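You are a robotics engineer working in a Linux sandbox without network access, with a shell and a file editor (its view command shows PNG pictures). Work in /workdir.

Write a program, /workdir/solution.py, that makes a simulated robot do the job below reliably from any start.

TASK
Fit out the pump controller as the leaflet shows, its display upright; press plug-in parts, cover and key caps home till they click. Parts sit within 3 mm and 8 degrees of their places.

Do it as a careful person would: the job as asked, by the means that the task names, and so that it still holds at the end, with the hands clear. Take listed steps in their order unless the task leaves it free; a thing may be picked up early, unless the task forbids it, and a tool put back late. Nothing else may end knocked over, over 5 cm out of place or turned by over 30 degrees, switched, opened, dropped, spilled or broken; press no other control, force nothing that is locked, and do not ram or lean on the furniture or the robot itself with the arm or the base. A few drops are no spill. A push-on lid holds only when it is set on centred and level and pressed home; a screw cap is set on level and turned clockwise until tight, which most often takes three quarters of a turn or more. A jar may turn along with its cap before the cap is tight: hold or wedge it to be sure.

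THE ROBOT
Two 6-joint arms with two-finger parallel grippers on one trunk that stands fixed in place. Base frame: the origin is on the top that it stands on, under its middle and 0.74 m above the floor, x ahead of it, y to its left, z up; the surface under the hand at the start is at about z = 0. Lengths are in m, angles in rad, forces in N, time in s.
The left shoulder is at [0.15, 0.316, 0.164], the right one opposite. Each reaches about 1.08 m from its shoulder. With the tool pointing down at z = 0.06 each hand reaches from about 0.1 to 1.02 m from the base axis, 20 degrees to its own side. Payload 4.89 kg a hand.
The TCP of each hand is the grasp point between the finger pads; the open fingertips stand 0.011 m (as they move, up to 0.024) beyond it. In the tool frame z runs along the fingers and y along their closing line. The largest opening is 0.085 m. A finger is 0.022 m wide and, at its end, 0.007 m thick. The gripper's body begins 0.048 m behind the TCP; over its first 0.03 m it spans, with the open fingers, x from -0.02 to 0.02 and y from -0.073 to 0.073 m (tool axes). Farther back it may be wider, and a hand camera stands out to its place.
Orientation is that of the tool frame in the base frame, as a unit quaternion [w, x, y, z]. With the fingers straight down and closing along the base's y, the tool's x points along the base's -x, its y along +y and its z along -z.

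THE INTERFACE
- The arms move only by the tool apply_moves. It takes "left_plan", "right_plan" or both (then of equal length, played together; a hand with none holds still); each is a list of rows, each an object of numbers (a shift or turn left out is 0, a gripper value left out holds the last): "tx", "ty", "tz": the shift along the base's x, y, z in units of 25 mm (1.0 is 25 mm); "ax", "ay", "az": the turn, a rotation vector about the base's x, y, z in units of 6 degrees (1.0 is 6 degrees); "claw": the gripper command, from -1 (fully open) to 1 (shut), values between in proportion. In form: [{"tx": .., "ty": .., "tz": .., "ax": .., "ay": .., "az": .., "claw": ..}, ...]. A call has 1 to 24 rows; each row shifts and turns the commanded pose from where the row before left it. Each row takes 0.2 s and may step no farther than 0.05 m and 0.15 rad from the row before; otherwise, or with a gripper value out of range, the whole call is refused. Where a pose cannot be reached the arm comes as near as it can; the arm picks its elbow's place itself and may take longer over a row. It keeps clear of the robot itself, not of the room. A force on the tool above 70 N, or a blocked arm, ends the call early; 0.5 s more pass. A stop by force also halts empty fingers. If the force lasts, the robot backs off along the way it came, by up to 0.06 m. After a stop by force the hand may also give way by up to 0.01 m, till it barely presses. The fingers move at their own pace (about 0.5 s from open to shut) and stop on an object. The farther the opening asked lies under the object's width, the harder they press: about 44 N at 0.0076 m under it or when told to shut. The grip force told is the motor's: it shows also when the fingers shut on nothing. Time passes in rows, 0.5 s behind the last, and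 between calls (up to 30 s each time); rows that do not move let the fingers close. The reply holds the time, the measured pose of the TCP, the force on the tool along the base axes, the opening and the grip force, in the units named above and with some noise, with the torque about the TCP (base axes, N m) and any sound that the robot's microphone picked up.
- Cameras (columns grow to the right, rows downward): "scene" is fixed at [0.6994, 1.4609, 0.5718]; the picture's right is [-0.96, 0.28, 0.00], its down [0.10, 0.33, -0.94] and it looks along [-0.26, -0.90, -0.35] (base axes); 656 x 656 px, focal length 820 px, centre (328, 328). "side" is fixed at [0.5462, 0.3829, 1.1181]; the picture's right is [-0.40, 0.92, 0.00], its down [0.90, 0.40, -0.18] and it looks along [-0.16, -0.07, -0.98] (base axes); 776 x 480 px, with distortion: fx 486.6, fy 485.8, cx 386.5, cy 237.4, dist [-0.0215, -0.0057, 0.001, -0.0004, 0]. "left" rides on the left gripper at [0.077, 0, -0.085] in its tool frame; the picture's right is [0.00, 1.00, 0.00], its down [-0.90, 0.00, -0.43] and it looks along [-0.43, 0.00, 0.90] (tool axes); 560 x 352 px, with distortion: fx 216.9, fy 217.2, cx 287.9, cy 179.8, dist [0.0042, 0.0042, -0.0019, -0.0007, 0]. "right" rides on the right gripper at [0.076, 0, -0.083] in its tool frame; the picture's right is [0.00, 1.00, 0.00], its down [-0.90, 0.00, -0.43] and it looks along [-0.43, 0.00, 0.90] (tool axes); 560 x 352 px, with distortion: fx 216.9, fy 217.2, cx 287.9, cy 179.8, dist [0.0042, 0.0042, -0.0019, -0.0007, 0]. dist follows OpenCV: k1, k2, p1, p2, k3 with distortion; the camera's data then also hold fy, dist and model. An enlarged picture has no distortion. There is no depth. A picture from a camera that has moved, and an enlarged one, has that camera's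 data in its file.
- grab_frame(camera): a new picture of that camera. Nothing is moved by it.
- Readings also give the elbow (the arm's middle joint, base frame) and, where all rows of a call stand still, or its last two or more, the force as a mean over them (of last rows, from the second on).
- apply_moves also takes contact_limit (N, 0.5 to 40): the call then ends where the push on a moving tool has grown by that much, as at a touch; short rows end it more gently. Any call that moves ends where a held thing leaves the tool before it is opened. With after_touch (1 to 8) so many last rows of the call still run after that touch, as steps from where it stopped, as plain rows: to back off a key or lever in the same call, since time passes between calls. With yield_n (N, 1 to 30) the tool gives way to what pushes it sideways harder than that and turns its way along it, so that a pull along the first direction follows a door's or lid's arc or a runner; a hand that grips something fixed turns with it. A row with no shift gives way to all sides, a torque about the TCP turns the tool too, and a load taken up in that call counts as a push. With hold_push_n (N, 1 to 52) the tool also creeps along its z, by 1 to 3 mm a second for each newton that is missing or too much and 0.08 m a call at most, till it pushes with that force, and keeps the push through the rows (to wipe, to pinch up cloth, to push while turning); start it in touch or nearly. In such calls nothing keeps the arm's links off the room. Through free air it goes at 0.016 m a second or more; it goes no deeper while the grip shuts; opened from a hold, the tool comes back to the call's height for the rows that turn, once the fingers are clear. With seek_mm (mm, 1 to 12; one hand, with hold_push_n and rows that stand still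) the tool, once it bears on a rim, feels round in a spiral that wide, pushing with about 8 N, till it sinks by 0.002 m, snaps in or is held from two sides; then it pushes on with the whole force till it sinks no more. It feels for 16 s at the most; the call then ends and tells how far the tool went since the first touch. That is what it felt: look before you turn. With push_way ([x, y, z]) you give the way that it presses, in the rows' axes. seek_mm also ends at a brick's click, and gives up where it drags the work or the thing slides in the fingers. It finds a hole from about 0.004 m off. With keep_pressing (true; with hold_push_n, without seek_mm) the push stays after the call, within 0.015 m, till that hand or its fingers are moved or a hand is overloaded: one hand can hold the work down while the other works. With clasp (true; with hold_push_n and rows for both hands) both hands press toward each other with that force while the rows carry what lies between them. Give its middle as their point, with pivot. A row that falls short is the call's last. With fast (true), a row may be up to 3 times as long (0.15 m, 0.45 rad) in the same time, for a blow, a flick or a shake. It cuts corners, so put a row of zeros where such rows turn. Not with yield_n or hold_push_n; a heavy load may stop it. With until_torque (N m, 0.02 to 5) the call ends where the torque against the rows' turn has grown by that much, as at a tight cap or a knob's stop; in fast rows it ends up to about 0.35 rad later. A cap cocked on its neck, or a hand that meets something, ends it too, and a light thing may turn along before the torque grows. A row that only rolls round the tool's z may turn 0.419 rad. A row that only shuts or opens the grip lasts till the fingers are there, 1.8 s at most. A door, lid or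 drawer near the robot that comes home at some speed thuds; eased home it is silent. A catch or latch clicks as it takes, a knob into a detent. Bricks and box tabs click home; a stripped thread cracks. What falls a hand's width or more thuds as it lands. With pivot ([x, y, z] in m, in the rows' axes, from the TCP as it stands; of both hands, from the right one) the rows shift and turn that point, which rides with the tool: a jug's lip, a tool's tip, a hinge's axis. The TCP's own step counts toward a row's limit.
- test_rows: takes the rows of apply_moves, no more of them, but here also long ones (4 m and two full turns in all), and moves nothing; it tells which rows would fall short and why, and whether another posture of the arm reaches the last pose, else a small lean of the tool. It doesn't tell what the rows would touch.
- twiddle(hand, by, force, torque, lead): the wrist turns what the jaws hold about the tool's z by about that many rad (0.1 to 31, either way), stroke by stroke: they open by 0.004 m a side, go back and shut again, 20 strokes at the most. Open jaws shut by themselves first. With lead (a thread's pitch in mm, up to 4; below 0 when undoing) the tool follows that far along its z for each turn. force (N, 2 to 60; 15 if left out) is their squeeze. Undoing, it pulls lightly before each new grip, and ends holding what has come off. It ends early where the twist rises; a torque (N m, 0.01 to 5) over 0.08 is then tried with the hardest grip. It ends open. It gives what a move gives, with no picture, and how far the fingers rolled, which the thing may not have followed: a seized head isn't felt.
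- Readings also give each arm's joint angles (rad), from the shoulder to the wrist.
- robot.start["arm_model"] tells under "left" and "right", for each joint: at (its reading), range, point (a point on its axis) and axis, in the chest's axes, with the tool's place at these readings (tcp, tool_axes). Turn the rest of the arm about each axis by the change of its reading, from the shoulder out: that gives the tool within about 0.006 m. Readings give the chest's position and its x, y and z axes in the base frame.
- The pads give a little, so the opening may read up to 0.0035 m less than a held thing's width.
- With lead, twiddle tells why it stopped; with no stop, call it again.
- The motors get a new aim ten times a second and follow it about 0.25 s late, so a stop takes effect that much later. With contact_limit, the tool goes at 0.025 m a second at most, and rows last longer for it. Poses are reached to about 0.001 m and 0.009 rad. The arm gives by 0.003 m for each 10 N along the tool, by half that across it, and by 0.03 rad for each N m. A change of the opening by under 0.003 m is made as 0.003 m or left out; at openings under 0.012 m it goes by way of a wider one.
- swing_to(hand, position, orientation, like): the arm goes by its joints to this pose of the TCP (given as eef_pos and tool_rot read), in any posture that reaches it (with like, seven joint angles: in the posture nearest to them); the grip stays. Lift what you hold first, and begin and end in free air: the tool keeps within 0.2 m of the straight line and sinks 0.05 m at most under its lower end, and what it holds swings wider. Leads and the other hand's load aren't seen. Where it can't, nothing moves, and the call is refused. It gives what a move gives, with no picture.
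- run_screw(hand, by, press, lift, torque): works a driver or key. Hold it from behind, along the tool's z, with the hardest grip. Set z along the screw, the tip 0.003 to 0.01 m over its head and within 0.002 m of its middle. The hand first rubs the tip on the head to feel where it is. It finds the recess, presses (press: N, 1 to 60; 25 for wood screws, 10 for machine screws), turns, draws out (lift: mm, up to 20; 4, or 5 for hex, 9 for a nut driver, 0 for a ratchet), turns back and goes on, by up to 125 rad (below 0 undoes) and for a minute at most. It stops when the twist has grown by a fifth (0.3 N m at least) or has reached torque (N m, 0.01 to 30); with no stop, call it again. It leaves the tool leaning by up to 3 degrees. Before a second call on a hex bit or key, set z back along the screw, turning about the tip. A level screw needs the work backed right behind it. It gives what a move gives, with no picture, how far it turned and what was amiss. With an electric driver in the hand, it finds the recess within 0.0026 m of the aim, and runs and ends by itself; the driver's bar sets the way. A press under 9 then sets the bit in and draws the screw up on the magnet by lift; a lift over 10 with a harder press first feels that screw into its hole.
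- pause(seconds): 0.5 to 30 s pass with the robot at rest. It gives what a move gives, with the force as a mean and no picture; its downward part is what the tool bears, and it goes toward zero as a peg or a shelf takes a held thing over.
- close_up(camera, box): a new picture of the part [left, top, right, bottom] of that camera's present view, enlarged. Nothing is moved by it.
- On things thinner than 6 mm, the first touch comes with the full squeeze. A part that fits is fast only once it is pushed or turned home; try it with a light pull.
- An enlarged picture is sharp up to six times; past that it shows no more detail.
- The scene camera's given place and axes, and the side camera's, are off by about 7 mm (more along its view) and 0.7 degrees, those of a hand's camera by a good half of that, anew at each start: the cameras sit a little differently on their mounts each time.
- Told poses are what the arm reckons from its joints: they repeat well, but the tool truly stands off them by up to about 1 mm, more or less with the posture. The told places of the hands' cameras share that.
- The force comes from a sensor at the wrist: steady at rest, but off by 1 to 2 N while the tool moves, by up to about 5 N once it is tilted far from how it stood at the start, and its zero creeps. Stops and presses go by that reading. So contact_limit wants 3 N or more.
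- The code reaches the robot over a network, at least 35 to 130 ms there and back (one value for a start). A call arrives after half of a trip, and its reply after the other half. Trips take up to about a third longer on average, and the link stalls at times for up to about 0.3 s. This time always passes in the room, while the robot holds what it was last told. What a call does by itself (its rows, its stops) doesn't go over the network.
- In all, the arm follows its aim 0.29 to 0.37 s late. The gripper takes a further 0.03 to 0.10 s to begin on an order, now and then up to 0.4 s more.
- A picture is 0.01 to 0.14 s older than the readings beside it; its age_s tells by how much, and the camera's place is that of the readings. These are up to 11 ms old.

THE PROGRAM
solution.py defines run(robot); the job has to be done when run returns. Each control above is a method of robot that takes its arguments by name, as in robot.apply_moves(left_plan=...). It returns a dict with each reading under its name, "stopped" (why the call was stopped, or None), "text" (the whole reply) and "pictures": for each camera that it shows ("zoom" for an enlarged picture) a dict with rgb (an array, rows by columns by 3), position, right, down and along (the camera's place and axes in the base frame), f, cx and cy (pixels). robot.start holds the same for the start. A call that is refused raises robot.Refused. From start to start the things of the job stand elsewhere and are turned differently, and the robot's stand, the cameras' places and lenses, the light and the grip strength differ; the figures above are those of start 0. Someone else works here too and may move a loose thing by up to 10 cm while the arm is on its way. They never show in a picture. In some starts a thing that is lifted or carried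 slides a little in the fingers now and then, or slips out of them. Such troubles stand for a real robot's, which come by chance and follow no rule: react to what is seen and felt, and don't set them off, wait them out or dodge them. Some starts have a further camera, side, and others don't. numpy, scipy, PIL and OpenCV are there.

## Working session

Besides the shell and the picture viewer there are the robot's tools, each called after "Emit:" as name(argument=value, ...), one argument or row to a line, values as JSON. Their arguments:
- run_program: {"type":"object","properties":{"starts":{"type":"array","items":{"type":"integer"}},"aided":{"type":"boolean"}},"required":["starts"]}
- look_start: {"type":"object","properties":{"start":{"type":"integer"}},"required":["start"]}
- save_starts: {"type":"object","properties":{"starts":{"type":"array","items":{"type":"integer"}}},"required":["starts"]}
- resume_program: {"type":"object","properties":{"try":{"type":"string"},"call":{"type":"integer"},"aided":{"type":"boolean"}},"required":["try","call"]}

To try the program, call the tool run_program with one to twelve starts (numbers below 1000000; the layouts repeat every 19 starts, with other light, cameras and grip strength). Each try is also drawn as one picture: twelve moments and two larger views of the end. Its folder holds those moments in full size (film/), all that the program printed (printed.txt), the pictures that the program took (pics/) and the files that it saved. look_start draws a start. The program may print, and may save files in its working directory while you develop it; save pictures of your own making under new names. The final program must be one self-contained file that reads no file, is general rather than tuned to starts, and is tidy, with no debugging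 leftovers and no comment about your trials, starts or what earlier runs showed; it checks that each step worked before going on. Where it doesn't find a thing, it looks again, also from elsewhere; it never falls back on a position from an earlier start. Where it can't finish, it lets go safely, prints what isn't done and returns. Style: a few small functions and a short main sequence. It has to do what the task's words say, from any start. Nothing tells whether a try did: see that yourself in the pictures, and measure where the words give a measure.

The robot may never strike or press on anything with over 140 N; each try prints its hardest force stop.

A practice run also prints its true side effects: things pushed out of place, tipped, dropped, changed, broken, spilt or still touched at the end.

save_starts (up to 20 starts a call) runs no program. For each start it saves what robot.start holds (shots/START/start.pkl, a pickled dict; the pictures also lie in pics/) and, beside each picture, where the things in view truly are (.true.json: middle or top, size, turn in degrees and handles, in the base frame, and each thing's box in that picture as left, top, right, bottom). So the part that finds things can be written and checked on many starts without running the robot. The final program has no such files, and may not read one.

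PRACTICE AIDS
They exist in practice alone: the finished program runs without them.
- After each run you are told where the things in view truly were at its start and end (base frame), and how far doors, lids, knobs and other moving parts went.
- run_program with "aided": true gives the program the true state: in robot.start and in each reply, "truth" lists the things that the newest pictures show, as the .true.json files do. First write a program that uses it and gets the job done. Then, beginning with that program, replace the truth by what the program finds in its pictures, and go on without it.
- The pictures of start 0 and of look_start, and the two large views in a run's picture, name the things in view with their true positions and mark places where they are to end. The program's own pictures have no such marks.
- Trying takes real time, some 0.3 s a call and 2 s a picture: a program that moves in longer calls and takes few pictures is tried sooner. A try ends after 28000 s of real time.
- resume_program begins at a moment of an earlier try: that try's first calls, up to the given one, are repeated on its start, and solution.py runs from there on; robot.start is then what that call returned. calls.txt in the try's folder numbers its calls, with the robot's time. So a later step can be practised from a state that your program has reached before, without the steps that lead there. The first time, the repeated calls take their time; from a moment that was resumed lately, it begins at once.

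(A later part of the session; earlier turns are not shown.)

```bash
cd /workdir && cat src/d_arm.py src/e_bench.py
```

```text
# ---------------------------------------------------------------- the arms

DOWN = turn(Y, 180)
CAMERA_BODY = np.array([80, 0, -97])  # in the tool's frame
MIDDLE = np.array([400, 0, 0])  # of the bench, between the arms
ALOFT = 110  # with the TCP this high, hand and load pass over all loose things


class Mishap(Exception):
    """A step did not go as planned; another try may."""


def fingertip(opening):
    """How far the fingertips stand beyond the TCP."""
    return np.sqrt(57.5 ** 2 - (opening / 2 - 5.7) ** 2) - 33


def gripper(opening):
    """Its shape in the tool's frame: body, linkage and fingers."""
    tip = fingertip(opening)
    solids = [rod(0, 0, 80, -200, -72), block(-45, 0, 22, 34, -112, -72)]
    for width, share, back, front in [(126, 0.26, 104, 70), (96, 0.64, 70, 58), (74, 0.88, 58, 46)]:
        solids.append(block(0, 0, 39, width + share * opening, tip - back, tip - front))
    for side, (width, thickness, back, front) in product((-1, 1), [(22, 7, 38, 0), (16, 12, 38, 7), (30, 26, 46, 36)]):
        solids.append(block(0, side * (opening + thickness) / 2, width, thickness, tip - back, tip - front))
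    return Shape(solids)


@cache
def gripper_skin(opening):
    return gripper(opening).skin(15)


class Camera:
    """A hand camera: its told place on the tool, the correction to that, and the mat's colour in its pictures."""

    def __init__(self, picture, tool):
        axes = Rotation.from_matrix(np.column_stack([picture["right"], picture["down"], picture["along"]]))
        self.on_tool = inv(tool) @ frame(1000 * np.asarray(picture["position"]), axes.as_matrix())
        self.lens, self.mount, self.mat = picture, np.eye(4), None


class Arm:
    """One arm: its readings, where its links lie for a pose of the tool, and its moves."""

    UPPER, FORE, SHOULDER, OFFSET, KNUCKLE, WRIST = 425, 392, 138, 134, 100, 242
    RADII = np.array([75, 64] + [62] * 5 + [58] + [46] * 6 + [46] * 4 + [22])
    NEAR_BASE = 7  # so many of these balls make up the base and the upper arm

    def __init__(self, robot, side):
        self.robot, self.side, self.sense = robot, side, 1 if side == "left" else -1
        self.base = 1000 * np.add(robot.start["arm_model"][side]["point"][0], robot.start["chest position"])
        self.read(robot.start)
        self.camera = Camera(robot.start["pictures"][side], self.pose)
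        self.aim = self.pose  # the commanded pose
        self.held = None  # pose of the part in the fingers, in the tool's frame

    def read(self, reply):
        w, x, y, z = reply[f"{self.side}_tool_rot"]
        self.pose = frame(1000 * np.array(reply[f"{self.side}_eef_pos"]), Rotation.from_quat([x, y, z, w]).as_matrix())
        self.opening = 1000 * reply[f"{self.side}_width"]
        self.heard_click = any(sound in str(reply.get("heard")) for sound in ("snap", "click"))

    def bearing(self, point):
        return np.degrees(np.arctan2(point[1] - self.base[1], point[0] - self.base[0]))

    def stance(self, bearing, radius, height):
        """The tool pointing down at that place round the arm's base, its camera toward the base."""
        return shift(*self.base[:2], height) @ turn(Z, bearing) @ shift(x=radius) @ DOWN

    def plane(self, positions, pointing):
        """For tool positions and directions: the wrist's middle, the normal of the arm's plane, the wrist's axis."""
        wrist = positions - self.WRIST * pointing
        out = wrist - self.base
        heading = np.arctan2(out[:, 1], out[:, 0]) + self.sense * np.arcsin(
            self.OFFSET / np.maximum(norm(out[:, :2], axis=1), self.OFFSET))
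        normal = Y * np.cos(heading)[:, None] - X * np.sin(heading)[:, None]
        return wrist, normal, unit(np.cross(pointing, normal))

    def rolls(self, tools):
        """The last joint's angle."""
        axis = self.plane(tools[:, :3, 3], tools[:, :3, 2])[2]
        return np.degrees(np.arctan2((axis * tools[:, :3, 1]).sum(1), -(axis * tools[:, :3, 0]).sum(1)))

    def links(self, tools):
        """Centres of the balls that stand for the links, and whether the joints allow each pose."""
        wrist, normal, axis = self.plane(tools[:, :3, 3], tools[:, :3, 2])
        aside, knuckle = -self.sense * normal, wrist - self.KNUCKLE * axis
        end = knuckle - self.OFFSET * aside - self.base
        span = norm(end, axis=1, keepdims=True)
        along = (self.UPPER ** 2 - self.FORE ** 2 + span ** 2) / (2 * span)
        rise = np.sqrt(np.maximum(self.UPPER ** 2 - along ** 2, 0))
        elbow, base = self.base + (along * end + rise * np.cross(end, normal)) / span, self.base + 0 * end
        balls = [base * (1, 1, 0.3), base, *(np.linspace(base, elbow, 5) + self.SHOULDER * aside),
                 *np.linspace(elbow, base + end, 7), *np.linspace(base + end, knuckle, 3)[1:], wrist,
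                 wrist + 60 * tools[:, :3, 2], (tools @ [*CAMERA_BODY, 1])[:, :3]]
        allowed = (span[:, 0] > 150) & (span[:, 0] < self.UPPER + self.FORE - 15) & (np.abs(self.rolls(tools)) < 168)
        return np.stack(balls, 1), allowed & (norm((wrist - self.base)[:, :2], axis=1) > self.OFFSET + 30)

    def distance(self, points, tool=None):
        """How far the points are from this arm and its hand."""
        tool = self.pose if tool is None else tool
        balls = np.vstack([self.links(tool[None])[0][0], place(tool, np.outer([-110, -50, 0], Z))])
        return (cdist(points.reshape(-1, 3), balls) - [*self.RADII, 55, 75, 50]).min(1).reshape(points.shape[:-1])

    def room(self, tools, opening, obstacles, spare=0, load=np.empty((0, 3))):
        """For each pose, the least gap from the arm, its hand and its load to the obstacles, margins taken off."""
        tools, skin = np.array(tools), gripper_skin(round(opening))
        margins = np.maximum(np.clip(0.12 * (fingertip(opening) - skin[:, 2]), 1, 10), spare)
        margins = np.concatenate([margins, np.full(len(load), spare), self.RADII[self.NEAR_BASE:] + 10])
        hand = np.vstack([skin, load]) @ tools[:, :3, :3].transpose(0, 2, 1) + tools[:, None, :3, 3]
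        balls, allowed = self.links(tools)
        points = np.concatenate([hand, balls[:, self.NEAR_BASE:]], axis=1)
        gaps = np.min([points[..., 2] + 2] + [obstacle.distance(points) for obstacle in obstacles], axis=0) - margins
        front = np.concatenate([hand[:, ::5], balls[:, -1:]], axis=1)
        own = norm(front[:, :, None] - balls[:, None, :-5], axis=3) - self.RADII[:-5] - 25
        return np.where(allowed, np.minimum(gaps.min(1), own.min((1, 2))), -np.inf)

    def swing(self, a, b):
        """Poses from a to b that go round the arm's base and roll the wrist within its range."""
        ends = np.array([a, b])
        out = ends[:, :3, 3] - self.base
        ends = np.column_stack([np.arctan2(out[:, 1], out[:, 0]), norm(out[:, :2], axis=1), ends[:, 2, 3],
                                np.radians(self.rolls(ends)), ends[:, :3, 2]])

        def poses(count):
            bearing, radius, height, roll, *pointing = np.linspace(*ends, count + 1).T[..., None]
            positions = self.base * (1, 1, 0) + radius * (X * np.cos(bearing) + Y * np.sin(bearing)) + height * Z
            pointing = unit(np.hstack(pointing))
            back = -self.plane(positions, pointing)[2]
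            sideways = back * np.cos(roll) + np.cross(pointing, back) * np.sin(roll)
            return [frame(p, np.column_stack([x, np.cross(z, x), z])) for p, x, z in zip(positions, sideways, pointing)]

        steps = [step_between(*pair) for pair in pairwise(poses(4))]
        return poses(int(4 * max(max(norm(move) / 44, norm(spin) / 7.5) for move, spin in steps)) + 1)[1:]

    def detours(self, start, end):
        """Ways round an obstacle, as poses to go by: with the arm drawn in, or turned toward the open middle."""
        def drawn_in(point):
            return self.stance(self.bearing(point), 420, 0)

        def turned(tool):
            angle = np.clip(self.bearing(MIDDLE) - self.bearing(tool[:3, 3]), -30, 30)
            return frame(self.base) @ turn(Z, angle) @ frame(-self.base) @ tool

        return [[], [drawn_in(start[:3, 3])], [drawn_in(end[:3, 3])], [drawn_in(MIDDLE)], [turned(start), turned(end)],
                [turned(start), drawn_in(MIDDLE), turned(end)]]

    def crossing(self, start, end, room):
        """A clear way from start to end: up, across, down."""
        squeezed = min(room([start])[0] - 1, 0)
        for height in (ALOFT, 170, 260, 380, 75, 0):
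            ways = [[raised(pose, height) for pose in (start, *by, end)] for by in self.detours(start, end)]
            up, down = line(start, ways[0][0]), line(ways[0][-1], end)
            for corners in ways if room(up).min() > squeezed and room(down).min() > 0 else ():
                if room(corners, spare=12).min() > 0:
                    across = [pose for pair in pairwise(corners) for pose in self.swing(*pair)]
                    if room(across, spare=12).min() > 0:
                        return up + across + down

    def route(self, start, end, room):
        """A clear way from start to end, with a slant at both ends if they lie in tight places."""
        def way_out(tool):
            ways = [line(tool, frame(aside) @ tool, 12) for aside in ring(70 * Z, 130, 12)]
            return max(ways, key=lambda way: (min(room(way).min(), 0), room(way[-1:])[0]))

        if room([end])[0] <= 0:
            return None
        if way := self.crossing(start, end, room):
            return way
        out, back = way_out(start), way_out(end)[::-1]
        way = room(out + back).min() > min(room([start])[0], 0) and self.crossing(out[-1], back[0], room)
        return out[3::4] + way + back[::4] + [end] if way else None

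    def rows(self, poses):
        steps = [step_between(*pair) for pair in pairwise([self.aim, *poses])]
        return [dict(zip(("tx", "ty", "tz", "ax", "ay", "az"), np.round([*move / 25, *spin / 6], 5).tolist()))
                for move, spin in steps]

    def accepts(self, poses):
        """Whether the robot itself finds that it can go through these poses."""
        picked = [poses[k] for k in np.unique(np.linspace(0, len(poses) - 1, 24).round().astype(int))]
        return not self.robot.test_rows(**{f"{self.side}_plan": self.rows(picked)}).get(f"{self.side} hand would fall short")

    def send(self, poses, claw=(), **options):
        """Play one row for each pose; tells why they were stopped, if they were."""
        for first in range(0, len(poses), 24):
            rows = [row | dict(claw) for row in self.rows(poses[first:first + 24])]
            try:
                reply = self.robot.apply_moves(**{f"{self.side}_plan": rows}, **options)
            except self.robot.Refused as refusal:
                raise Mishap(str(refusal)) from refusal
            self.read(reply)
            self.aim = self.pose if reply["stopped"] else poses[first:first + 24][-1]
            if reply["stopped"]:
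                return reply["stopped"]

    def follow(self, poses):
        """Go through the poses, and make up for what is missing at the last one."""
        for _ in range(2):
            poses = [pose for pair in pairwise([self.aim, *poses]) for pose in line(*pair, 49, 8.5)]
            if stop := self.send(poses + poses[-1:]):
                raise Mishap(stop)
            if is_near(self.pose, poses[-1], 3, 1.5):
                return
            self.aim, poses = self.pose, poses[-1:]
        raise Mishap("the arm fell short")

    def feel(self, goal, force, pace=4):
        """Go straight toward the goal until something is touched; tells whether it was."""
        return bool(self.send(line(self.aim, goal, pace), contact_limit=force))

    def press(self, force, **options):
        """Push along the fingers with that force; tells whether something clicked."""
        self.send([self.aim] * 10, hold_push_n=force, **options)
        return self.heard_click

    def grip(self, opening):
        self.send([self.aim], claw={"claw": float(np.clip(1 - opening / 42.5, -1, 1))})


# ---------------------------------------------------------------- finding things

OPEN = 85
SURE = 0.75  # likeness at which a thing counts as seen


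class Bench:
    """What the robot knows of its workplace. The arm that does the fitting comes first."""

    def __init__(self, robot):
        self.robot, self.arms = robot, [Arm(robot, "left"), Arm(robot, "right")]
        self.housing, self.furnishings, self.parts = housing(), furnishings(), parts_in_order()
        self.things = [self.housing, *self.furnishings, *self.parts]
        self.mast, self.wall = Thing("mast", MAST, pose=np.eye(4)), Thing("wall", BACK_WALL)

    def known(self, but=None):
        return [thing for thing in (self.mast, self.wall, *self.things) if thing.pose is not None and thing is not but]

    def large(self, but=None):
        return [thing for thing in self.known(but) if thing.shape.size.max() > 100]

    def other(self, arm):
        return self.arms[1 - self.arms.index(arm)]

    def obstacles(self, arm, but=None):
        return self.known(but) + [self.other(arm)]

    def sight(self, arm, tool):
        """What the arm's camera takes in with the tool at that pose."""
        blinds = [(gripper(arm.opening), tool)] + [(ARM_BASE, shift(*each.base[:2])) for each in self.arms]
        blinds += [(thing.shape, thing.pose) for thing in self.known()]
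        return Sight(arm.camera, tool @ arm.camera.on_tool, arm.camera.lens, blinds)

    def landmark(self):
        """What shows where the housing is: itself, or its cover once that is on."""
        return next((part for part in self.parts if part.name == "cover" and part.is_fitted), self.housing)

    def put_housing(self, pose):
        for thing in [self.housing, self.wall] + [part for part in self.parts if part.is_fitted]:
            thing.pose = levelled(pose) @ thing.seat

    def look(self, arm, point=None, span=np.inf):
        """A picture with the point in its middle, about span high there; the whole view if none is given."""
        sight = self.sight(arm, arm.pose)
        box = sight.box(np.zeros(3) if point is None else point, span)
        view = View(sight, self.robot.close_up(camera=arm.side, box=box)["pictures"]["zoom"])
        if arm.camera.mat is None:
            arm.camera.mat = view.mat_colour()
        return view

    def way(self, arm, goal, opening, part=None):
        """A clear way to the goal that the robot accepts, if there is one; part is what the hand carries."""
        load = place(arm.held, part.shape.skin(part.shape.size.max() / 8)) if part else np.empty((0, 3))
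        way = arm.route(arm.pose, goal, partial(arm.room, opening=opening, obstacles=self.obstacles(arm, part), load=load))
        return way if way and arm.accepts(way) else None

    def go(self, arm, goal, part=None):
        """Bring the hand to the goal if there is a clear way, coming down by feel; tells whether there was."""
        way = self.way(arm, goal, arm.opening, part)
        if way:
            descent = max((k + 1 for k, pose in enumerate(way) if pose[2, 3] > ALOFT - 1), default=len(way))
            arm.follow(way[:descent])
            if stop := arm.send(way[descent:], contact_limit=6):
                raise Mishap(stop)
        return bool(way)


def make_way(bench, worker):
    """Fold the other arm up, and turn it as far away from this one as the room allows."""
    arm = bench.other(worker)
    for bearing, height in product(range(105, -61, -15), (560, 400)):
        stance = arm.stance(bearing * arm.sense, 330, height)
        is_roomy = arm.room([stance], OPEN, bench.obstacles(arm), 60)[0] > 0
        if is_roomy and (is_near(arm.pose, stance, 20, 5) or bench.go(arm, stance)):
            return


def lookouts(arm, point, distance):
    """Four poses over the point, or as near as the arm comes, with the wrist rolled by quarter turns."""
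    stance = arm.stance(arm.bearing(point), np.clip(norm((point - arm.base)[:2]), 300, 800), point[2] + distance)
    poses = [stance @ turn(Z, roll - 15 * arm.sense) for roll in (-135, -45, 45, 135)]
    return sorted(poses, key=lambda pose: abs(np.diff(arm.rolls(np.array([arm.pose, pose])))[0]))


def on_top(bench, view, spots):
    """Where the lines of sight to these spots come down on the housing, a holder or the cover."""
    rays = np.linspace(view.eye, spots, 200, axis=1)
    supports = [thing for thing in bench.large() if thing.shape.size.max() < 300]
    is_close = np.min([thing.distance(rays) for thing in supports], axis=0) < 4
    return rays[np.arange(len(rays)), is_close.argmax(1)][is_close.any(1)]


def pockets_for(bench, thing):
    """The floors of those pockets in the holders that suit the thing's foot."""
    foot = np.sort(2 * thing.shape.halves[0, :2])
    return [place(holder.pose, floor) for holder in bench.known() for floor, mouth in holder.pockets
            if norm(mouth - foot - 1.5) < 1]


def can_lie(bench, part, pose):
    """Whether the part could be at that pose: in its seat or a pocket, or else borne by something and not sunk in."""
    foot = place(pose, part.shape.middle) - part.shape.middle
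    if abs(pose[2, 2]) > 0.9 and cdist([foot], [(bench.housing.pose @ part.seat)[:3, 3], *pockets_for(bench, part)]).min() < 12:
        return True
    points = place(pose, part.shape.skin(part.shape.size.max() / 6))
    firm, any_other = (min(points[:, 2].min(), *(thing.distance(points).min() for thing in things))
                       for things in (bench.large(part), bench.known(part)))
    return firm > -4 and any_other < 4


def identify(bench, arm, things, spot, level, rests, slack):
    """Give its pose to the one of these things that is seen at the spot, if any is."""
    view = bench.look(arm, spot, max(thing.span for thing in things))
    found = [(*recognise(view, thing, spot, thing.span / 6, [shift(z=level) @ rest for rest in thing.rests[:rests]], slack),
              thing) for thing in things]
    pose, score, thing = max(found, key=score_of)
    if score > SURE and (thing not in bench.parts or can_lie(bench, thing, pose)):
        thing.pose = pose


def scan(bench, arm, things, rests=2, slack=RESTING, on_others=False):
    """Look for those of the things that are missing, from where the hand is; if asked, on top of other things too."""
    wide = bench.look(arm)
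    for thing in sorted(things, key=lambda thing: (-thing.shape.size.prod(), "grey" in thing.colours)):
        if thing.pose is not None:
            continue
        wide.blinds = bench.sight(arm, arm.pose).blinds
        spots = likely_spots(wide, thing)
        is_bare = wide.shows(wide.at_height(spots, 3))
        places = [(spot, 0) for spot in spots[is_bare][:4]]
        places += [(floor + 12 * Z, floor[2]) for floor in pockets_for(bench, thing) if wide.shows(floor[None] + 20 * Z)]
        places += [(spot, spot[2] - 6) for spot in on_top(bench, wide, spots[~is_bare])[:4]] if on_others else []
        for spot, level in places:
            rivals = [other for other in things if other.pose is None and set(other.colours) & set(thing.colours)
                      and 0.5 < other.span / thing.span < 2]
            if thing.pose is None:
                identify(bench, arm, rivals, spot, level, rests, slack)


def look_for(bench, arm, things, centre, stops=16, **options):
    """Scan from over the centre, then from places round it, until none of the things is missing."""
    centre = centre * (1, 1, 0)
    stands = lookouts(arm, centre, 300)
    stands += [lookouts(arm, point, 300)[k] for k in (0, 2) for point in ring(centre, 230, 6)]
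    for stand in stands[:stops]:
        if any(thing.pose is None for thing in things) and bench.go(arm, stand):
            scan(bench, arm, things, **options)


def find_housing(bench):
    for arm in bench.arms:
        arm.grip(0)
        arm.follow([shift(z=400 - arm.pose[2, 3]) @ arm.pose])
        bench.go(arm, arm.stance(arm.bearing(arm.pose[:3, 3]), 360, 400))
    for roll, arm in product((0, 90, -90), bench.arms):
        if bench.go(arm, arm.stance(arm.bearing(arm.pose[:3, 3]), 360, 400) @ turn(Z, roll)):
            scan(bench, arm, [bench.housing], slack=LEVEL)
        if bench.housing.pose is not None:
            return bench.put_housing(bench.housing.pose)
    raise Mishap("the housing is nowhere to be seen")


def solve_mount(told, seen):
    """The camera's mount with which the housing's poses in the camera, at these told poses of it, agree best."""
    corners = np.array(list(product((-50, 50), (-35, 35), [30])))

    def misfit(guess):
        cameras = told @ frame(guess[:3]) @ turn(guess[3:6])
        points = np.array([place(pose, corners) for pose in cameras @ seen])
        errors = points - place(levelled(told[0] @ seen[0]) @ shift(*guess[6:8]) @ turn(Z, guess[8]), corners)
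        sight = unit(points - cameras[:, None, :3, 3])
        errors -= 0.7 * sight * (errors * sight).sum(2, keepdims=True)
        return np.append(errors, guess[:6] * np.repeat([0.08, 0.8], 3))

    best = least_squares(misfit, np.zeros(9), loss="soft_l1", f_scale=0.4).x
    return frame(best[:3]) @ turn(best[3:6])


def calibrate(bench, arm):
    """Correct the hand camera's mount, so that the housing is seen in one place from near and far on all sides."""
    mark, told, seen = bench.housing, [], []
    for distance, aside in ((190, 70), (65, 0)):
        for k, stand in enumerate(lookouts(arm, mark.centre(), distance)):
            if not bench.go(arm, stand @ shift(y=aside * (-1) ** k)):
                continue
            view = bench.look(arm, mark.centre(), 190)
            pose, score = recognise(view, mark, mark.centre(), 25, mark.rests, LEVEL)
            if score > SURE:
                told.append(view.told)
                seen.append(inv(view.pose) @ fit([view], mark.shape, pose, LEVEL, 1.5))
                arm.camera.mount = solve_mount(np.array(told), np.array(seen))
                bench.put_housing(view.pose @ seen[-1])
    if len(seen) < 3 and arm is bench.arms[0]:
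        raise Mishap("the housing is not seen well enough")
    arm.camera.mat = bench.look(arm).mat_colour()


def find_parts(bench, arm):
    """Look afresh for all the parts that are still to be fitted."""
    loose = [part for part in bench.parts if not part.is_fitted]
    for part in loose:
        part.pose = None
    look_for(bench, arm, loose, bench.housing.centre(), stops=10)
    look_for(bench, arm, loose, bench.housing.centre(), stops=4, rests=6, slack=LOOSE, on_others=True)


def survey(bench):
    """Find the housing, give the work to the nearer arm, and find all that lies about."""
    find_housing(bench)
    bench.arms.sort(key=lambda arm: norm(arm.base - bench.housing.centre()))
    for arm in reversed(bench.arms):
        make_way(bench, arm)
        calibrate(bench, arm)
    bench.furnishings[0].headings = heading_of(bench.housing.pose) + np.arange(-30, 31, 2.5)  # the leaflet faces the work
    look_for(bench, bench.arms[0], bench.furnishings, bench.housing.centre())
    find_parts(bench, bench.arms[0])


def meeting_point(views, points):
    """Where the views' lines of sight through these points come nearest to each other."""
    sights = [unit(point - view.eye) for view, point in zip(views, points)]
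    squeezes = [np.eye(3) - 0.999 * np.outer(sight, sight) for sight in sights]
    return np.linalg.solve(sum(squeezes), sum(squeeze @ point for squeeze, point in zip(squeezes, points)))


def close_views(bench, arm, part):
    """Up to two near pictures of the part's place from different sides, with its sign in view if that can be."""
    views, centre = [], part.centre()
    arm.grip(0)
    rings = [(0, ALOFT), (80, ALOFT), (150, 130), (0, 260), (200, 260)]
    stands = [pose @ shift(x=10) for aside, height in rings
              for point in ring(centre * (1, 1, 0), aside, 8 if aside else 1) for pose in lookouts(arm, point, height)]
    sights = [(stand, bench.sight(arm, stand)) for stand in stands]
    if part.sign:
        sights.sort(key=lambda pair: all(facing(pair[1], part, pose) < 0.5 for pose in (part.pose, part.pose @ part.sign[-1])))
    for stand, sight in sights:
        is_new = all(unit(sight.eye - centre) @ unit(view.eye - centre) < np.cos(np.radians(30)) for view in views)
        if is_new and sight.share_in_view(part.shape, part.pose) > 0.6 and bench.go(arm, stand):
            views.append(bench.look(arm, centre, part.span))
        if len(views) == 2:
            break
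    return views


def sightings(views, part, rest):
    """Rough poses like that rest, one from each view, moved to where their lines of sight meet."""
    poses = [recognise(view, part, part.centre(), part.span / 6, [rest], LOOSE)[0] for view in views]
    middles = [place(pose, part.shape.middle) for pose in poses]
    return [frame(meeting_point(views, middles) - middle) @ pose for middle, pose in zip(middles, poses)]


def best_pose(bench, views, part, guesses):
    """The possible pose near one of the guesses that suits all the views best, and how well it does."""
    poses = [oriented(views, part, fit(views, part.shape, guess, LOOSE, 3)) for guess in guesses]
    scores = [can_lie(bench, part, pose) * np.mean([likeness(view, part, pose) for view in views]) for pose in poses]
    return max(zip(poses, scores), key=score_of)


def locate(bench, arm, part):
    """Measure the part's pose from close by; tells whether it is still about where it was."""
    views = close_views(bench, arm, part)
    if len(views) < 2:
        return True
    guesses = [part.pose, *sightings(views, part, shift(*-part.centre()[:2]) @ part.pose)]
    pose, score = best_pose(bench, views, part, guesses)
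    if score < 0.9:
        others = [guess for rest in part.rests for guess in sightings(views, part, rest)]
        pose, score = best_pose(bench, views, part, [pose, pose @ turn(Z, 90), *others])
    if score < SURE:
        return False
    rest, middle = part.nearest_rest(pose), frame(part.shape.middle)
    flat = levelled(pose @ inv(rest)) @ rest
    part.pose = flat if is_near(flat @ middle, pose @ middle, 2.5, 5) else pose
    return True
```

```bash
cd /workdir && cat src/f_job.py src/z_dev.py build.py
```

```text
# ---------------------------------------------------------------- choosing grips and places

BACK = 45  # how far behind its grip the hand stops for a last look
LIFT = 25
STEEPEST = 56  # how far the hand may lean
LEANS = (10, 0, -10, 20, -20, 28, -28, 35, -35, 44, -44)  # from halfway between a part's two upward ways

Grip = namedtuple("Grip", "hand width opening")  # hand: the tool's pose in the part's frame
Plan = namedtuple("Plan", "grip goal")  # goal: the part's seated pose in the housing, or its rest on the bench


def grip_at(tips, closing, pointing, width, gap):
    axes = np.column_stack([np.cross(closing, pointing), closing, pointing])
    return Grip(frame(tips - fingertip(width) * pointing, axes), width, width + gap)


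def top_grips(part, pose, gap):
    """The grips by which the part is pressed in, if it stands on its foot."""
    return [grip_at(part.hold * Z, heading[:3, 0], -Z, part.jaw, gap) for heading in part.turns if pose[2, 2] > 0.9]


def side_grips(part, pose, rest, gap, aside):
    """The grips by which the part can be taken at that pose and put down in that rest, the least leaning first."""
    shape, ups, rests = part.shape, np.array([pose[2, :3], rest[2, :3]]), (part.nearest_rest(pose), rest)
    across = [heading[:3, 1] for heading in part.turns[:len(part.turns) // 2]] if part.is_round else [Y, X]
    for lean, closing, side in product(LEANS, across + [Z], (1, -1)):
        width = shape.size[0] if part.is_round and closing[2] == 0 else shape.size @ np.abs(closing)
        down = -ups.sum(0) + closing * (ups.sum(0) @ closing)
        if np.abs(ups @ closing).max() > 0.15 or norm(down) < 1 or width + gap > OPEN:
            continue
        pointing = turn(side * closing, lean)[:3, :3] @ unit(down)
        tips = shape.middle + 5 * pointing + aside * np.cross(closing, pointing)
        for up, each in zip(ups, rests):
            tips = tips + up * max(2 + 11 * norm(np.cross(up, pointing)) - place(each, tips)[2], 0)
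        grip = grip_at(tips, side * closing, pointing, width, gap)
        if all(-tool[2, 2] > np.cos(np.radians(STEEPEST)) and place(tool, CAMERA_BODY)[2] > 33 for tool in rests @ grip.hand):
            yield grip


def onward_rests(part, pose):
    """The rests that are a quarter turn nearer to standing on its foot."""
    return part.rests[:1] if pose[2, 2] > -0.7 else part.lying


def hand_room(bench, arm, part, tool, opening):
    """The least gap round the hand at that pose and on its way in along the fingers."""
    tools = [tool @ shift(z=-distance) for distance in np.linspace(0, BACK, 4)] + [shift(z=LIFT) @ tool]
    return arm.room(tools, opening, bench.known(part)).min()


def choose(bench, arm, part, plans):
    """The first of the plans whose grip the arm can get to; untried grips with room to spare come first."""
    rated, barred = [], []
    for plan in plans:
        tool = part.pose @ plan.grip.hand
        room = hand_room(bench, arm, part, tool, plan.grip.opening)
        if room > 0:
            rated.append((sum(is_near(tool, tried, 15, 25) for tried in part.tried), -min(room // 1, 3), tool, plan))
    for *_, tool, plan in sorted(rated, key=itemgetter(0, 1)):
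        if len(barred) < 10 and not any(is_near(tool, other, 15, 15) for other in barred):
            if all(bench.way(arm, goal, plan.grip.opening) for goal in (tool @ shift(z=-BACK), shift(z=LIFT) @ tool)):
                return plan
            barred.append(tool)
    return None


def is_handy(bench, part, pose):
    """Whether the fitting arm could go on with the part if it lay at that pose, with room to spare."""
    arm = bench.arms[0]
    home = arm.stance(arm.bearing(bench.housing.centre()), 420, 200)
    grips = top_grips(part, pose, 25) or (
        grip for rest in onward_rests(part, pose) for grip in side_grips(part, pose, rest, 25, 0))
    for grip in grips:
        tool, room = pose @ grip.hand, partial(arm.room, opening=grip.opening, obstacles=bench.known(part))
        nearby = [frame(aside) @ tool for aside in ring(Z, 8, 4)]
        if (room(nearby).min() > 0 and hand_room(bench, arm, part, tool, grip.opening) > 0
                and arm.crossing(home, tool @ shift(z=-BACK), room)):
            return True
    return False


def wrist_strain(arm, tool):
    return abs(arm.rolls(tool[None])[0]) / 180


def seating_plan(bench, arm, part):
    """A grip from above and the seated pose to go with it, with the most room for the fingers at the seat."""
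    @cache
    def room_at_seat(heading):
        tool = bench.housing.pose @ part.seat @ turn(Z, heading) @ top_grips(part, part.seat, 0)[0].hand
        return min(np.floor(hand_room(bench, arm, part, tool, part.jaw + 5)), 3) - wrist_strain(arm, tool)

    rated = []
    for grip in top_grips(part, part.pose, 12) + top_grips(part, part.pose, 5):
        rooms = [(room_at_seat(round(heading_of(twin @ grip.hand @ turn(Z, 90))) % 360), twin) for twin in part.twins]
        room, twin = max(rooms, key=itemgetter(0))
        rated.append((room + grip.opening / 100 - wrist_strain(arm, part.pose @ grip.hand), room, Plan(grip, part.seat @ twin)))
    return choose(bench, arm, part, [plan for _, room, plan in sorted(rated, key=itemgetter(0), reverse=True) if room > -2])


def carrying_plan(bench, arm, part):
    """A grip and the rest in which the part is put down with it; nearer to upright if that can be."""
    for rests in (onward_rests(part, part.pose), [part.nearest_rest(part.pose)], part.lying):
        plans = []
        for (gap, aside), rest in product([(12, 0), (5, 0), (5, 6), (5, -6)], rests):
            grips = top_grips(part, part.pose, gap) if rest[2, 2] > 0.9 and not aside else []
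            plans += [Plan(grip, rest) for grip in (*grips, *side_grips(part, part.pose, rest, gap, aside))]
        if plan := choose(bench, arm, part, plans):
            return plan
    return None


def free_spots(bench, arm, part):
    """Places on bare mat within the fitting arm's reach, the roomiest and nearest first."""
    centre = bench.housing.centre() * (1, 1, 0)
    spots = np.array([spot for radius in range(130, 400, 30) for spot in ring(centre, radius, 36)])
    gaps = np.min([thing.distance(spots + 5 * Z) for thing in bench.obstacles(arm, part)], axis=0)
    gaps -= norm(part.shape.size) / 2
    reach = norm((spots - bench.arms[0].base)[:, :2], axis=1)
    costs = norm(spots - centre, axis=1) + norm(spots - arm.pose[:3, 3], axis=1) / 2 - 3 * np.minimum(gaps, 60)
    costs += np.random.default_rng().uniform(0, 30, len(spots))
    usable = (gaps > 20) & (reach > 330) & (reach < 720) & (spots[:, 0] > 100)
    return spots[usable][np.argsort(costs[usable])][:60]


def free_places(bench, arm, part, rest):
    """Poses in that rest at which the held part can be put down and taken further."""
    for spot in free_spots(bench, arm, part):
        poses = [frame(spot) @ turn(Z, heading) @ rest for heading in range(0, 360, 30)]
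        for pose in sorted(poses, key=lambda pose: wrist_strain(arm, pose @ inv(arm.held))):
            if hand_room(bench, arm, part, shift(z=2) @ pose @ inv(arm.held), arm.opening + 30) > 0 and is_handy(bench, part, pose):
                yield pose


# ---------------------------------------------------------------- handling parts

def take(bench, arm, part, grip):
    """Check the part from just behind the grip, close the fingers on it and lift it."""
    if not bench.go(arm, part.pose @ grip.hand @ shift(z=-BACK)):
        raise Mishap("there is no clear way to it")
    arm.grip(grip.opening)
    view = bench.look(arm, part.centre(), part.span)
    seen = fit([view], part.shape, part.pose, RESTING / (3, 3, 1, 1, 1, 2), 3)
    part.pose = oriented([view], part, seen)
    if part.pose is not seen or agreement(view, part.shape, seen, 0.15) < 0.6:
        raise Mishap("it does not lie as expected")
    tool = part.pose @ grip.hand
    part.tried.append(tool)
    arm.follow([tool @ shift(z=10 - BACK)])
    if arm.feel(tool, 5):
        raise Mishap("the fingers met something")
    arm.grip(0)
    if abs(arm.opening - grip.width) > 3.5:
        arm.grip(grip.opening)
        raise Mishap("the fingers missed it")
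    arm.held = inv(arm.pose) @ part.pose
    arm.held[1, 3] -= place(arm.held, part.shape.middle)[1]
    arm.follow([shift(z=LIFT) @ arm.pose])


def check_hold(bench, arm, part):
    """See how far the part has sunk or swung in the fingers; tells whether it was seen there."""
    if arm.opening < 4:
        raise Mishap("it has slipped out")
    view = bench.look(arm, place(arm.pose @ arm.held, part.shape.middle), part.span)
    part.pose, tips, found = arm.pose @ arm.held, arm.pose @ shift(z=fingertip(arm.opening) - 4), []
    for sunk, swung in product((0, 5, -5, -10), (0, 12, -12)):
        guess = shift(z=-sunk) @ tips @ turn(Y, swung) @ inv(tips) @ part.pose
        pose = fit([view], part.shape, guess, HELD * (1, 1, 1, 1 if swung else 0.03, 1, 1), 3, view.pose[:3, :3])
        doubt = 0.02 * norm(place(pose, part.shape.middle) - place(guess, part.shape.middle)) + 0.06 * bool(sunk) + 0.1 * bool(swung)
        found.append((pose, agreement(view, part.shape, pose, 0.1) - doubt))
    pose, score = max(found, key=score_of)
    if score > 0.6:
        part.pose, arm.held = pose, inv(arm.pose) @ pose
    return score > 0.6


def let_go(arm, part, gap):
    part.pose, arm.held = arm.pose @ arm.held, None
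    arm.grip(arm.opening + gap)
    arm.follow([arm.pose @ shift(z=-BACK)])


def put_down(bench, arm, part, rest):
    """Set the held part down by feel on a free place, or else where it was taken."""
    for pose in chain(islice(free_places(bench, arm, part, rest), 40), [part.tried[-1] @ arm.held]):
        if bench.go(arm, shift(z=LIFT) @ pose @ inv(arm.held), part):
            break
    else:
        raise Mishap("there is no room to put it down")
    check_hold(bench, arm, part)
    tool = pose @ inv(arm.held)
    arm.follow([shift(z=LIFT - 5) @ tool])
    if arm.feel(shift(z=9) @ tool, 4) or not arm.feel(shift(z=-14) @ tool, 3, pace=1):
        raise Mishap("it did not come down on the mat")
    let_go(arm, part, 12)


def measure_housing(bench, arm):
    """Bring the housing's pose up to date, since it has play in its jig."""
    mark = bench.landmark()
    view = bench.look(arm, mark.centre(), 170)
    bench.put_housing(fit([view], mark.shape, mark.pose, np.array([1, 1, 0.3, 0.1, 0.1, 0.5]), 2) @ inv(mark.seat))


def entry_height(bench, part, seat):
    """How far over its seat the part is clear of the housing and all that is in it."""
    skin = place(bench.housing.pose @ seat, part.shape.skin(part.shape.size.max() / 15))
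    return next(rise for rise in range(100)
                if min(thing.distance(skin + rise * Z).min() for thing in bench.known(part)) > 0.5)


def standing_proud(bench, arm, part, seat):
    """How far the picture shows the part over its seat; None if it is not in its socket."""
    measure_housing(bench, arm)
    part.pose = bench.housing.pose @ seat
    view = bench.look(arm, part.centre(), part.span)
    poses = [fit([view], part.shape, shift(z=rise) @ part.pose, np.array([0.15, 0.15, 3, 0.5, 0.5, 0.5]), 2) for rise in (0, 4, 8)]
    pose = max(poses, key=lambda pose: agreement(view, part.shape, pose, 0.1))
    return pose[2, 3] - seat[2, 3] if agreement(view, part.shape, pose, 0.1) > 0.6 else None


def line_up(bench, arm, part, seat):
    """Bring the held part to just over the mouth of its seat; gives the tool's pose for the part seated."""
    entry = entry_height(bench, part, seat)
    if not bench.go(arm, shift(z=entry + 14) @ bench.housing.pose @ seat @ inv(arm.held), part):
        raise Mishap("there is no clear way to its seat")
    is_seen = check_hold(bench, arm, part)
    if not is_seen or arm.held[2, 2] > -0.99 or fingertip(arm.opening) - place(arm.held, part.shape.high * Z)[2] < 3:
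        raise Mishap("it has slid in the fingers")
    measure_housing(bench, arm)
    tool = bench.housing.pose @ seat @ inv(arm.held)
    for rise in (6, 2):
        arm.follow([shift(z=entry + rise) @ tool])
    return tool


def push_in(bench, arm, part, seat):
    """Feel the held part into its seat and press; tells whether it clicked."""
    for _ in range(3):
        arm.feel(line_up(bench, arm, part, seat), 5, pace=2)
        if arm.heard_click or arm.press(33 if part.clicks else 10, seek_mm=3):
            return True
        if check_hold(bench, arm, part) and part.pose[2, 3] < seat[2, 3] + 2:
            return False
        arm.follow([shift(z=LIFT) @ arm.pose])
    raise Mishap("it does not go into its seat")


def press_on_top(bench, arm, part):
    """Press the part down with the shut fingertips."""
    arm.grip(0)
    top = frame(place(part.pose, part.shape.high * Z) + fingertip(0) * Z, arm.pose[:3, :3])
    arm.follow([shift(z=10) @ top])
    arm.feel(shift(z=-4) @ top, 5, pace=2)
    arm.press(45)
    arm.follow([shift(z=20) @ top])


def press_in(bench, arm, part, seat):
    """Press the held part home, let go, and see that it sits there."""
    has_clicked = push_in(bench, arm, part, seat)
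    let_go(arm, part, 5)
    if part.clicks and not has_clicked:
        press_on_top(bench, arm, part)
    proud = standing_proud(bench, arm, part, seat)
    if not has_clicked and (proud is None or proud > 2):
        raise Mishap("it is not home")
    part.is_fitted = True


# ---------------------------------------------------------------- the job

def find(bench, part):
    """Measure where the part is; if it is not where it was, search near there, then everywhere with both hands."""
    fitter, centre = bench.arms[0], bench.housing.centre()
    last = centre if part.pose is None else part.centre()
    if part.pose is not None and locate(bench, fitter, part):
        return
    alike = [other for other in bench.parts if not other.is_fitted and set(other.colours) & set(part.colours)]
    for arm, things, spot, stops in [(fitter, [part], last, 4)] + [(arm, alike, centre, 16) for arm in bench.arms]:
        for thing in things:
            thing.pose = None
        make_way(bench, arm)
        look_for(bench, arm, things, spot, stops, rests=6, slack=LOOSE, on_others=True)
        make_way(bench, fitter)
        if part.pose is not None and locate(bench, fitter, part):
            return
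    part.pose = None
    raise Mishap("it is nowhere to be seen")


def move_over(bench, part):
    """Put the part down on a free place, upright if that can be; the second arm fetches what the first cannot."""
    arm = bench.arms[0]
    plan = carrying_plan(bench, arm, part)
    if not plan:
        arm = bench.arms[1]
        make_way(bench, arm)
        plan = locate(bench, arm, part) and carrying_plan(bench, arm, part)
    if not plan:
        raise Mishap("neither hand can get at it")
    take(bench, arm, part, plan.grip)
    put_down(bench, arm, part, plan.goal)
    make_way(bench, bench.arms[0])


def free_hands(bench, part):
    """After a mishap: back off, put down what is still held, and give the room back to the fitting arm."""
    for arm in bench.arms:
        if arm.held is not None and arm.opening < 4:
            part.pose, arm.held = arm.pose @ arm.held, None
        if arm.held is None and arm.pose[2, 3] < 130:
            arm.follow([arm.pose @ shift(z=-BACK)])
        elif arm.held is not None:
            arm.follow([shift(z=LIFT) @ arm.pose])
            check_hold(bench, arm, part)
            put_down(bench, arm, part, part.nearest_rest(part.pose))
    make_way(bench, bench.arms[0])


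def fit_part(bench, part):
    arm = bench.arms[0]
    for _ in range(5):
        find(bench, part)
        if plan := seating_plan(bench, arm, part):
            take(bench, arm, part, plan.grip)
            return press_in(bench, arm, part, plan.goal)
        move_over(bench, part)
    raise Mishap("it cannot be taken from above")


def persist(bench, part, tries=10):
    """Fit the part, beginning afresh after each mishap, and looking round again when they keep coming."""
    for count in range(tries):
        try:
            if count:
                free_hands(bench, part)
            if count % 3 == 2:
                find_parts(bench, bench.arms[0])
            return fit_part(bench, part)
        except Mishap as mishap:
            print(f"{part.name}: {mishap}")
    free_hands(bench, part)
    raise Mishap(f"the {part.name} could not be fitted")


def withdraw(bench):
    """Let go of whatever is still held and take both hands clear."""
    for arm in bench.arms:
        with suppress(Mishap):
            if arm.held is not None:
                arm.feel(shift(z=-arm.pose[2, 3]) @ arm.pose, 4)
                arm.grip(arm.opening + 12)
            arm.follow([raised(arm.pose, 150)])


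def run(robot):
    bench = Bench(robot)
    try:
        survey(bench)
        for part in bench.parts:
            persist(bench, part)
    except Mishap as mishap:
        print(f"Stopped: {mishap}. Not done: {', '.join(part.name for part in bench.parts if not part.is_fitted)}.")
    withdraw(bench)
# ---- development hooks (not part of the final program)
import pickle as _pk, time as _time, traceback as _tb
_N=[0]; _T=[0]; _B=[None]; _CALLS=[0]
def log(*a):
    with open('log.txt','a') as f: print(f'[{_T[0]:.0f}|{_CALLS[0]}]',*a,file=f)
def _p(pose):
    if pose is None: return None
    up=pose[2,:3]; k=np.abs(up).argmax(); h=pose[:3,0] if k==2 else pose[:3,2]
    return f"({pose[0,3]:.1f},{pose[1,3]:.1f},{pose[2,3]:.1f}) {'+-'[int(up[k]<0)]}{'xyz'[k]} off={np.degrees(np.arccos(min(1,abs(up[k])))):.1f} yaw={np.degrees(np.arctan2(h[1],h[0])):.1f}"
def _d(a,b):
    m,s=step_between(a,b); return f"{m.round(1).tolist()} {s.round(1).tolist()}"
def draw(view,shape,pose,text):
    im=np.clip(view.rgb,0,255).astype(np.uint8).copy()
    if pose is not None:
        tol=0.4+0.8*view.pixel_size(place(pose,shape.middle)); pts,_,off=match_edges(view,shape,pose,2*tol)
        for (u,v),o in zip(view.pixels(pts),off): cv2.circle(im,(int(round(u)),int(round(v))),1,(255,0,255) if abs(o)<tol else (255,255,0),-1)
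    _N[0]+=1; cv2.putText(im,f'{_N[0]} {text}',(4,20),0,0.6,(255,0,0),2); cv2.imwrite(f'd{_N[0]:04d}.jpg',im[...,::-1]); return f'#{_N[0]}'
_V=[]
def _wrap(name,after,owner=None):
    f=getattr(owner,name) if owner else globals()[name]
    def g(*a,**k):
        pre=dict(t=_time.process_time(),held=[getattr(x,'held',None) for x in a if isinstance(x,Arm)],pose=[x.pose for x in a if isinstance(x,Part)],housing=_B[0] and _B[0].housing.pose,nv=len(_V))
        try: r=f(*a,**k)
        except Mishap as e:
            if not getattr(e,'told',0): e.told=1; log('MISHAP in',name,e)
            if name=='take': after(pre,None,*a,**k)
            raise
        after(pre,r,*a,**k); return r
    setattr(owner,name,g) if owner else globals().__setitem__(name,g)
def _look(pre,v,bench,arm,point=None,span=None):
    _B[0]=bench; _V.append(v)
    if len(_V)>8: _V[-9]=None
    if point is None: log('wide',draw(v,None,None,'wide'),arm.side,_p(arm.pose))
_wrap('look',_look,Bench)
def _dump(tag,views,**k):
    def one(v):
        return dict(rgb=cv2.imencode('.png',np.clip(v.rgb+.5,0,255).astype(np.uint8))[1],told=v.told,mount=v.camera.mount,mat=v.camera.mat,focal=v.focal,principal=v.principal,grain=v.grain,
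                    blinds=[(np.column_stack([s.centres,s.halves,s.is_round]),p,next((t.name for t in _B[0].things if t.shape is s),None)) for s,p in v.blinds])
    _pk.dump(dict(views=[one(v) for v in views],**k),open(f'v{_N[0]:04d}_{tag}.pkl','wb'))
_REC=[]
_wrap('recognise',lambda pre,r,view,thing,*a:_REC.append((r[1],thing,r[0])))
def _identify(pre,r,bench,arm,things,*a):
    R=sorted(_REC[-len(things):],key=lambda x:-x[0]); s,t,p=R[0]
    log('identify',draw(_V[-1],t.shape,p,f'{t.name} {s:.2f}'),'OK' if s>SURE else 'no',[(x[1].name,round(float(x[0]),2)) for x in R],_p(p),f"{_time.process_time()-pre['t']:.1f}s")
_wrap('identify',_identify)
def _locate(pre,r,bench,arm,part):
    V=[v for v in _V[pre['nv']:] if v]
    log('locate',part.name,arm.side,r,[draw(v,part.shape,part.pose,'locate '+part.name) for v in V],[round(float(likeness(v,part,part.pose)),2) for v in V],_p(part.pose),'moved',_d(pre['pose'][0],part.pose))
    _dump('locate',V,name=part.name,guess=pre['pose'][0],pose=part.pose)
_wrap('locate',_locate)
_wrap('calibrate',lambda pre,r,bench,arm:log('mount',arm.side,_d(np.eye(4),arm.camera.mount),'housing',_p(bench.housing.pose),[round(float(x[0]),2) for x in _REC[-8:]]))
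def _take(pre,r,bench,arm,part,grip):
    if len(_V)>pre['nv']: log('take',part.name,arm.side,draw(_V[-1],part.shape,part.pose,'take '+part.name),f'a={agreement(_V[-1],part.shape,part.pose,0.15):.2f}','seen',_d(pre['pose'][0],part.pose),f'width {arm.opening:.1f}/{grip.width:.0f}/{grip.opening:.0f}','tool',_p(arm.pose),'held',None if arm.held is None else _d(inv(grip.hand),arm.held))
_wrap('take',_take)
def _hold(pre,r,bench,arm,part):
    c=frame(part.shape.middle)
    log('hold',r,draw(_V[-1],part.shape,part.pose,'hold '+part.name),f'a={agreement(_V[-1],part.shape,part.pose,0.1):.2f}','slid',_d(pre['held'][0]@c,arm.held@c),f'w={arm.opening:.1f}')
    _dump('hold',_V[-1:],name=part.name,tool=arm.pose,held=pre['held'][0],now=arm.held,opening=arm.opening)
_wrap('check_hold',_hold)
_wrap('put_down',lambda pre,r,bench,arm,part,rest:log('put',part.name,_p(part.pose)))
_wrap('measure_housing',lambda pre,r,bench,arm:log('housing',draw(_V[-1],bench.landmark().shape,bench.landmark().pose,'housing'),_d(pre['housing'],bench.housing.pose)))
_wrap('standing_proud',lambda pre,r,bench,arm,part,seat:log('proud',draw(_V[-1],part.shape,part.pose,'seated '+part.name),r,f'a={agreement(_V[-1],part.shape,part.pose,0.1):.2f}',_dump('proud',_V[-1:],name=part.name,pose=part.pose,housing=bench.housing.pose) or ''))
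for _n in ('seating_plan','carrying_plan'): _wrap(_n,lambda pre,r,bench,arm,part,_n=_n:log(_n,part.name,arm.side,r is not None,f"{_time.process_time()-pre['t']:.1f}s") if r is None or _time.process_time()-pre['t']>2 else None)
_R=[None]
_wrap('read',lambda pre,r,arm,reply:_R.__setitem__(0,reply),Arm)
def _send(pre,r,arm,rows,**o):
    if not rows: return
    R=_R[0]; _T[0]=R['t']
    if r or R.get('heard') or 'hold_push_n' in o:
        rel=''
        if arm.held is not None and _B[0]: rel='part in housing '+_p(inv(_B[0].housing.pose)@arm.pose@arm.held)
        log('  send',o,'stopped:',r and r[30:75],'heard:',R.get('heard'),'F',R[arm.side+'_ft_force'],rel,[v for k,v in R.items() if 'went' in k or 'seek' in k])
_wrap('send',_send,Arm)
_wrap('accepts',lambda pre,r,arm,poses:r or log('REFUSED',arm.side,_p(poses[-1])),Arm)
class _Counting:
    def __init__(s,r): s._r=r
    def __getattr__(s,n):
        f=getattr(s._r,n)
        if n not in ('apply_moves','close_up','test_rows','pause'): return f
        def g(**k): _CALLS[0]+=1; return f(**k)
        return g
_wrap('persist',lambda pre,r,bench,part:(log('DONE',part.name,f'cpu {_time.process_time():.0f}'),_pk.dump(dict(poses={t.name:t.pose for t in bench.things},fitted=[p.name for p in bench.parts if p.is_fitted],cams=[(a.side,a.camera.mount,a.camera.mat) for a in bench.arms]),open(f'state{_CALLS[0]}.pkl','wb'))))
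_wrap('survey',lambda pre,r,bench:(log('SURVEY missing',[t.name for t in bench.things if t.pose is None]),_pk.dump({t.name:t.pose for t in bench.things},open('poses.pkl','wb'))))
_run=run
def run(robot):
    try: _run(_Counting(robot))
    except Exception: log(_tb.format_exc()); raise
    finally: print('end',_T[0],_CALLS[0],round(_time.process_time()))
import sys,glob,os
os.chdir(os.path.dirname(os.path.abspath(__file__)))
core=''.join(open(f).read() for f in sorted(glob.glob('src/[a-y]_*.py')))
open('dev/core.py','w').write(core)
open('solution.py','w').write(core+''.join('\n\n'+open(f'src/z_{a}.py').read() for a in sys.argv[1:]))
print(len(core.splitlines()),'lines')
```

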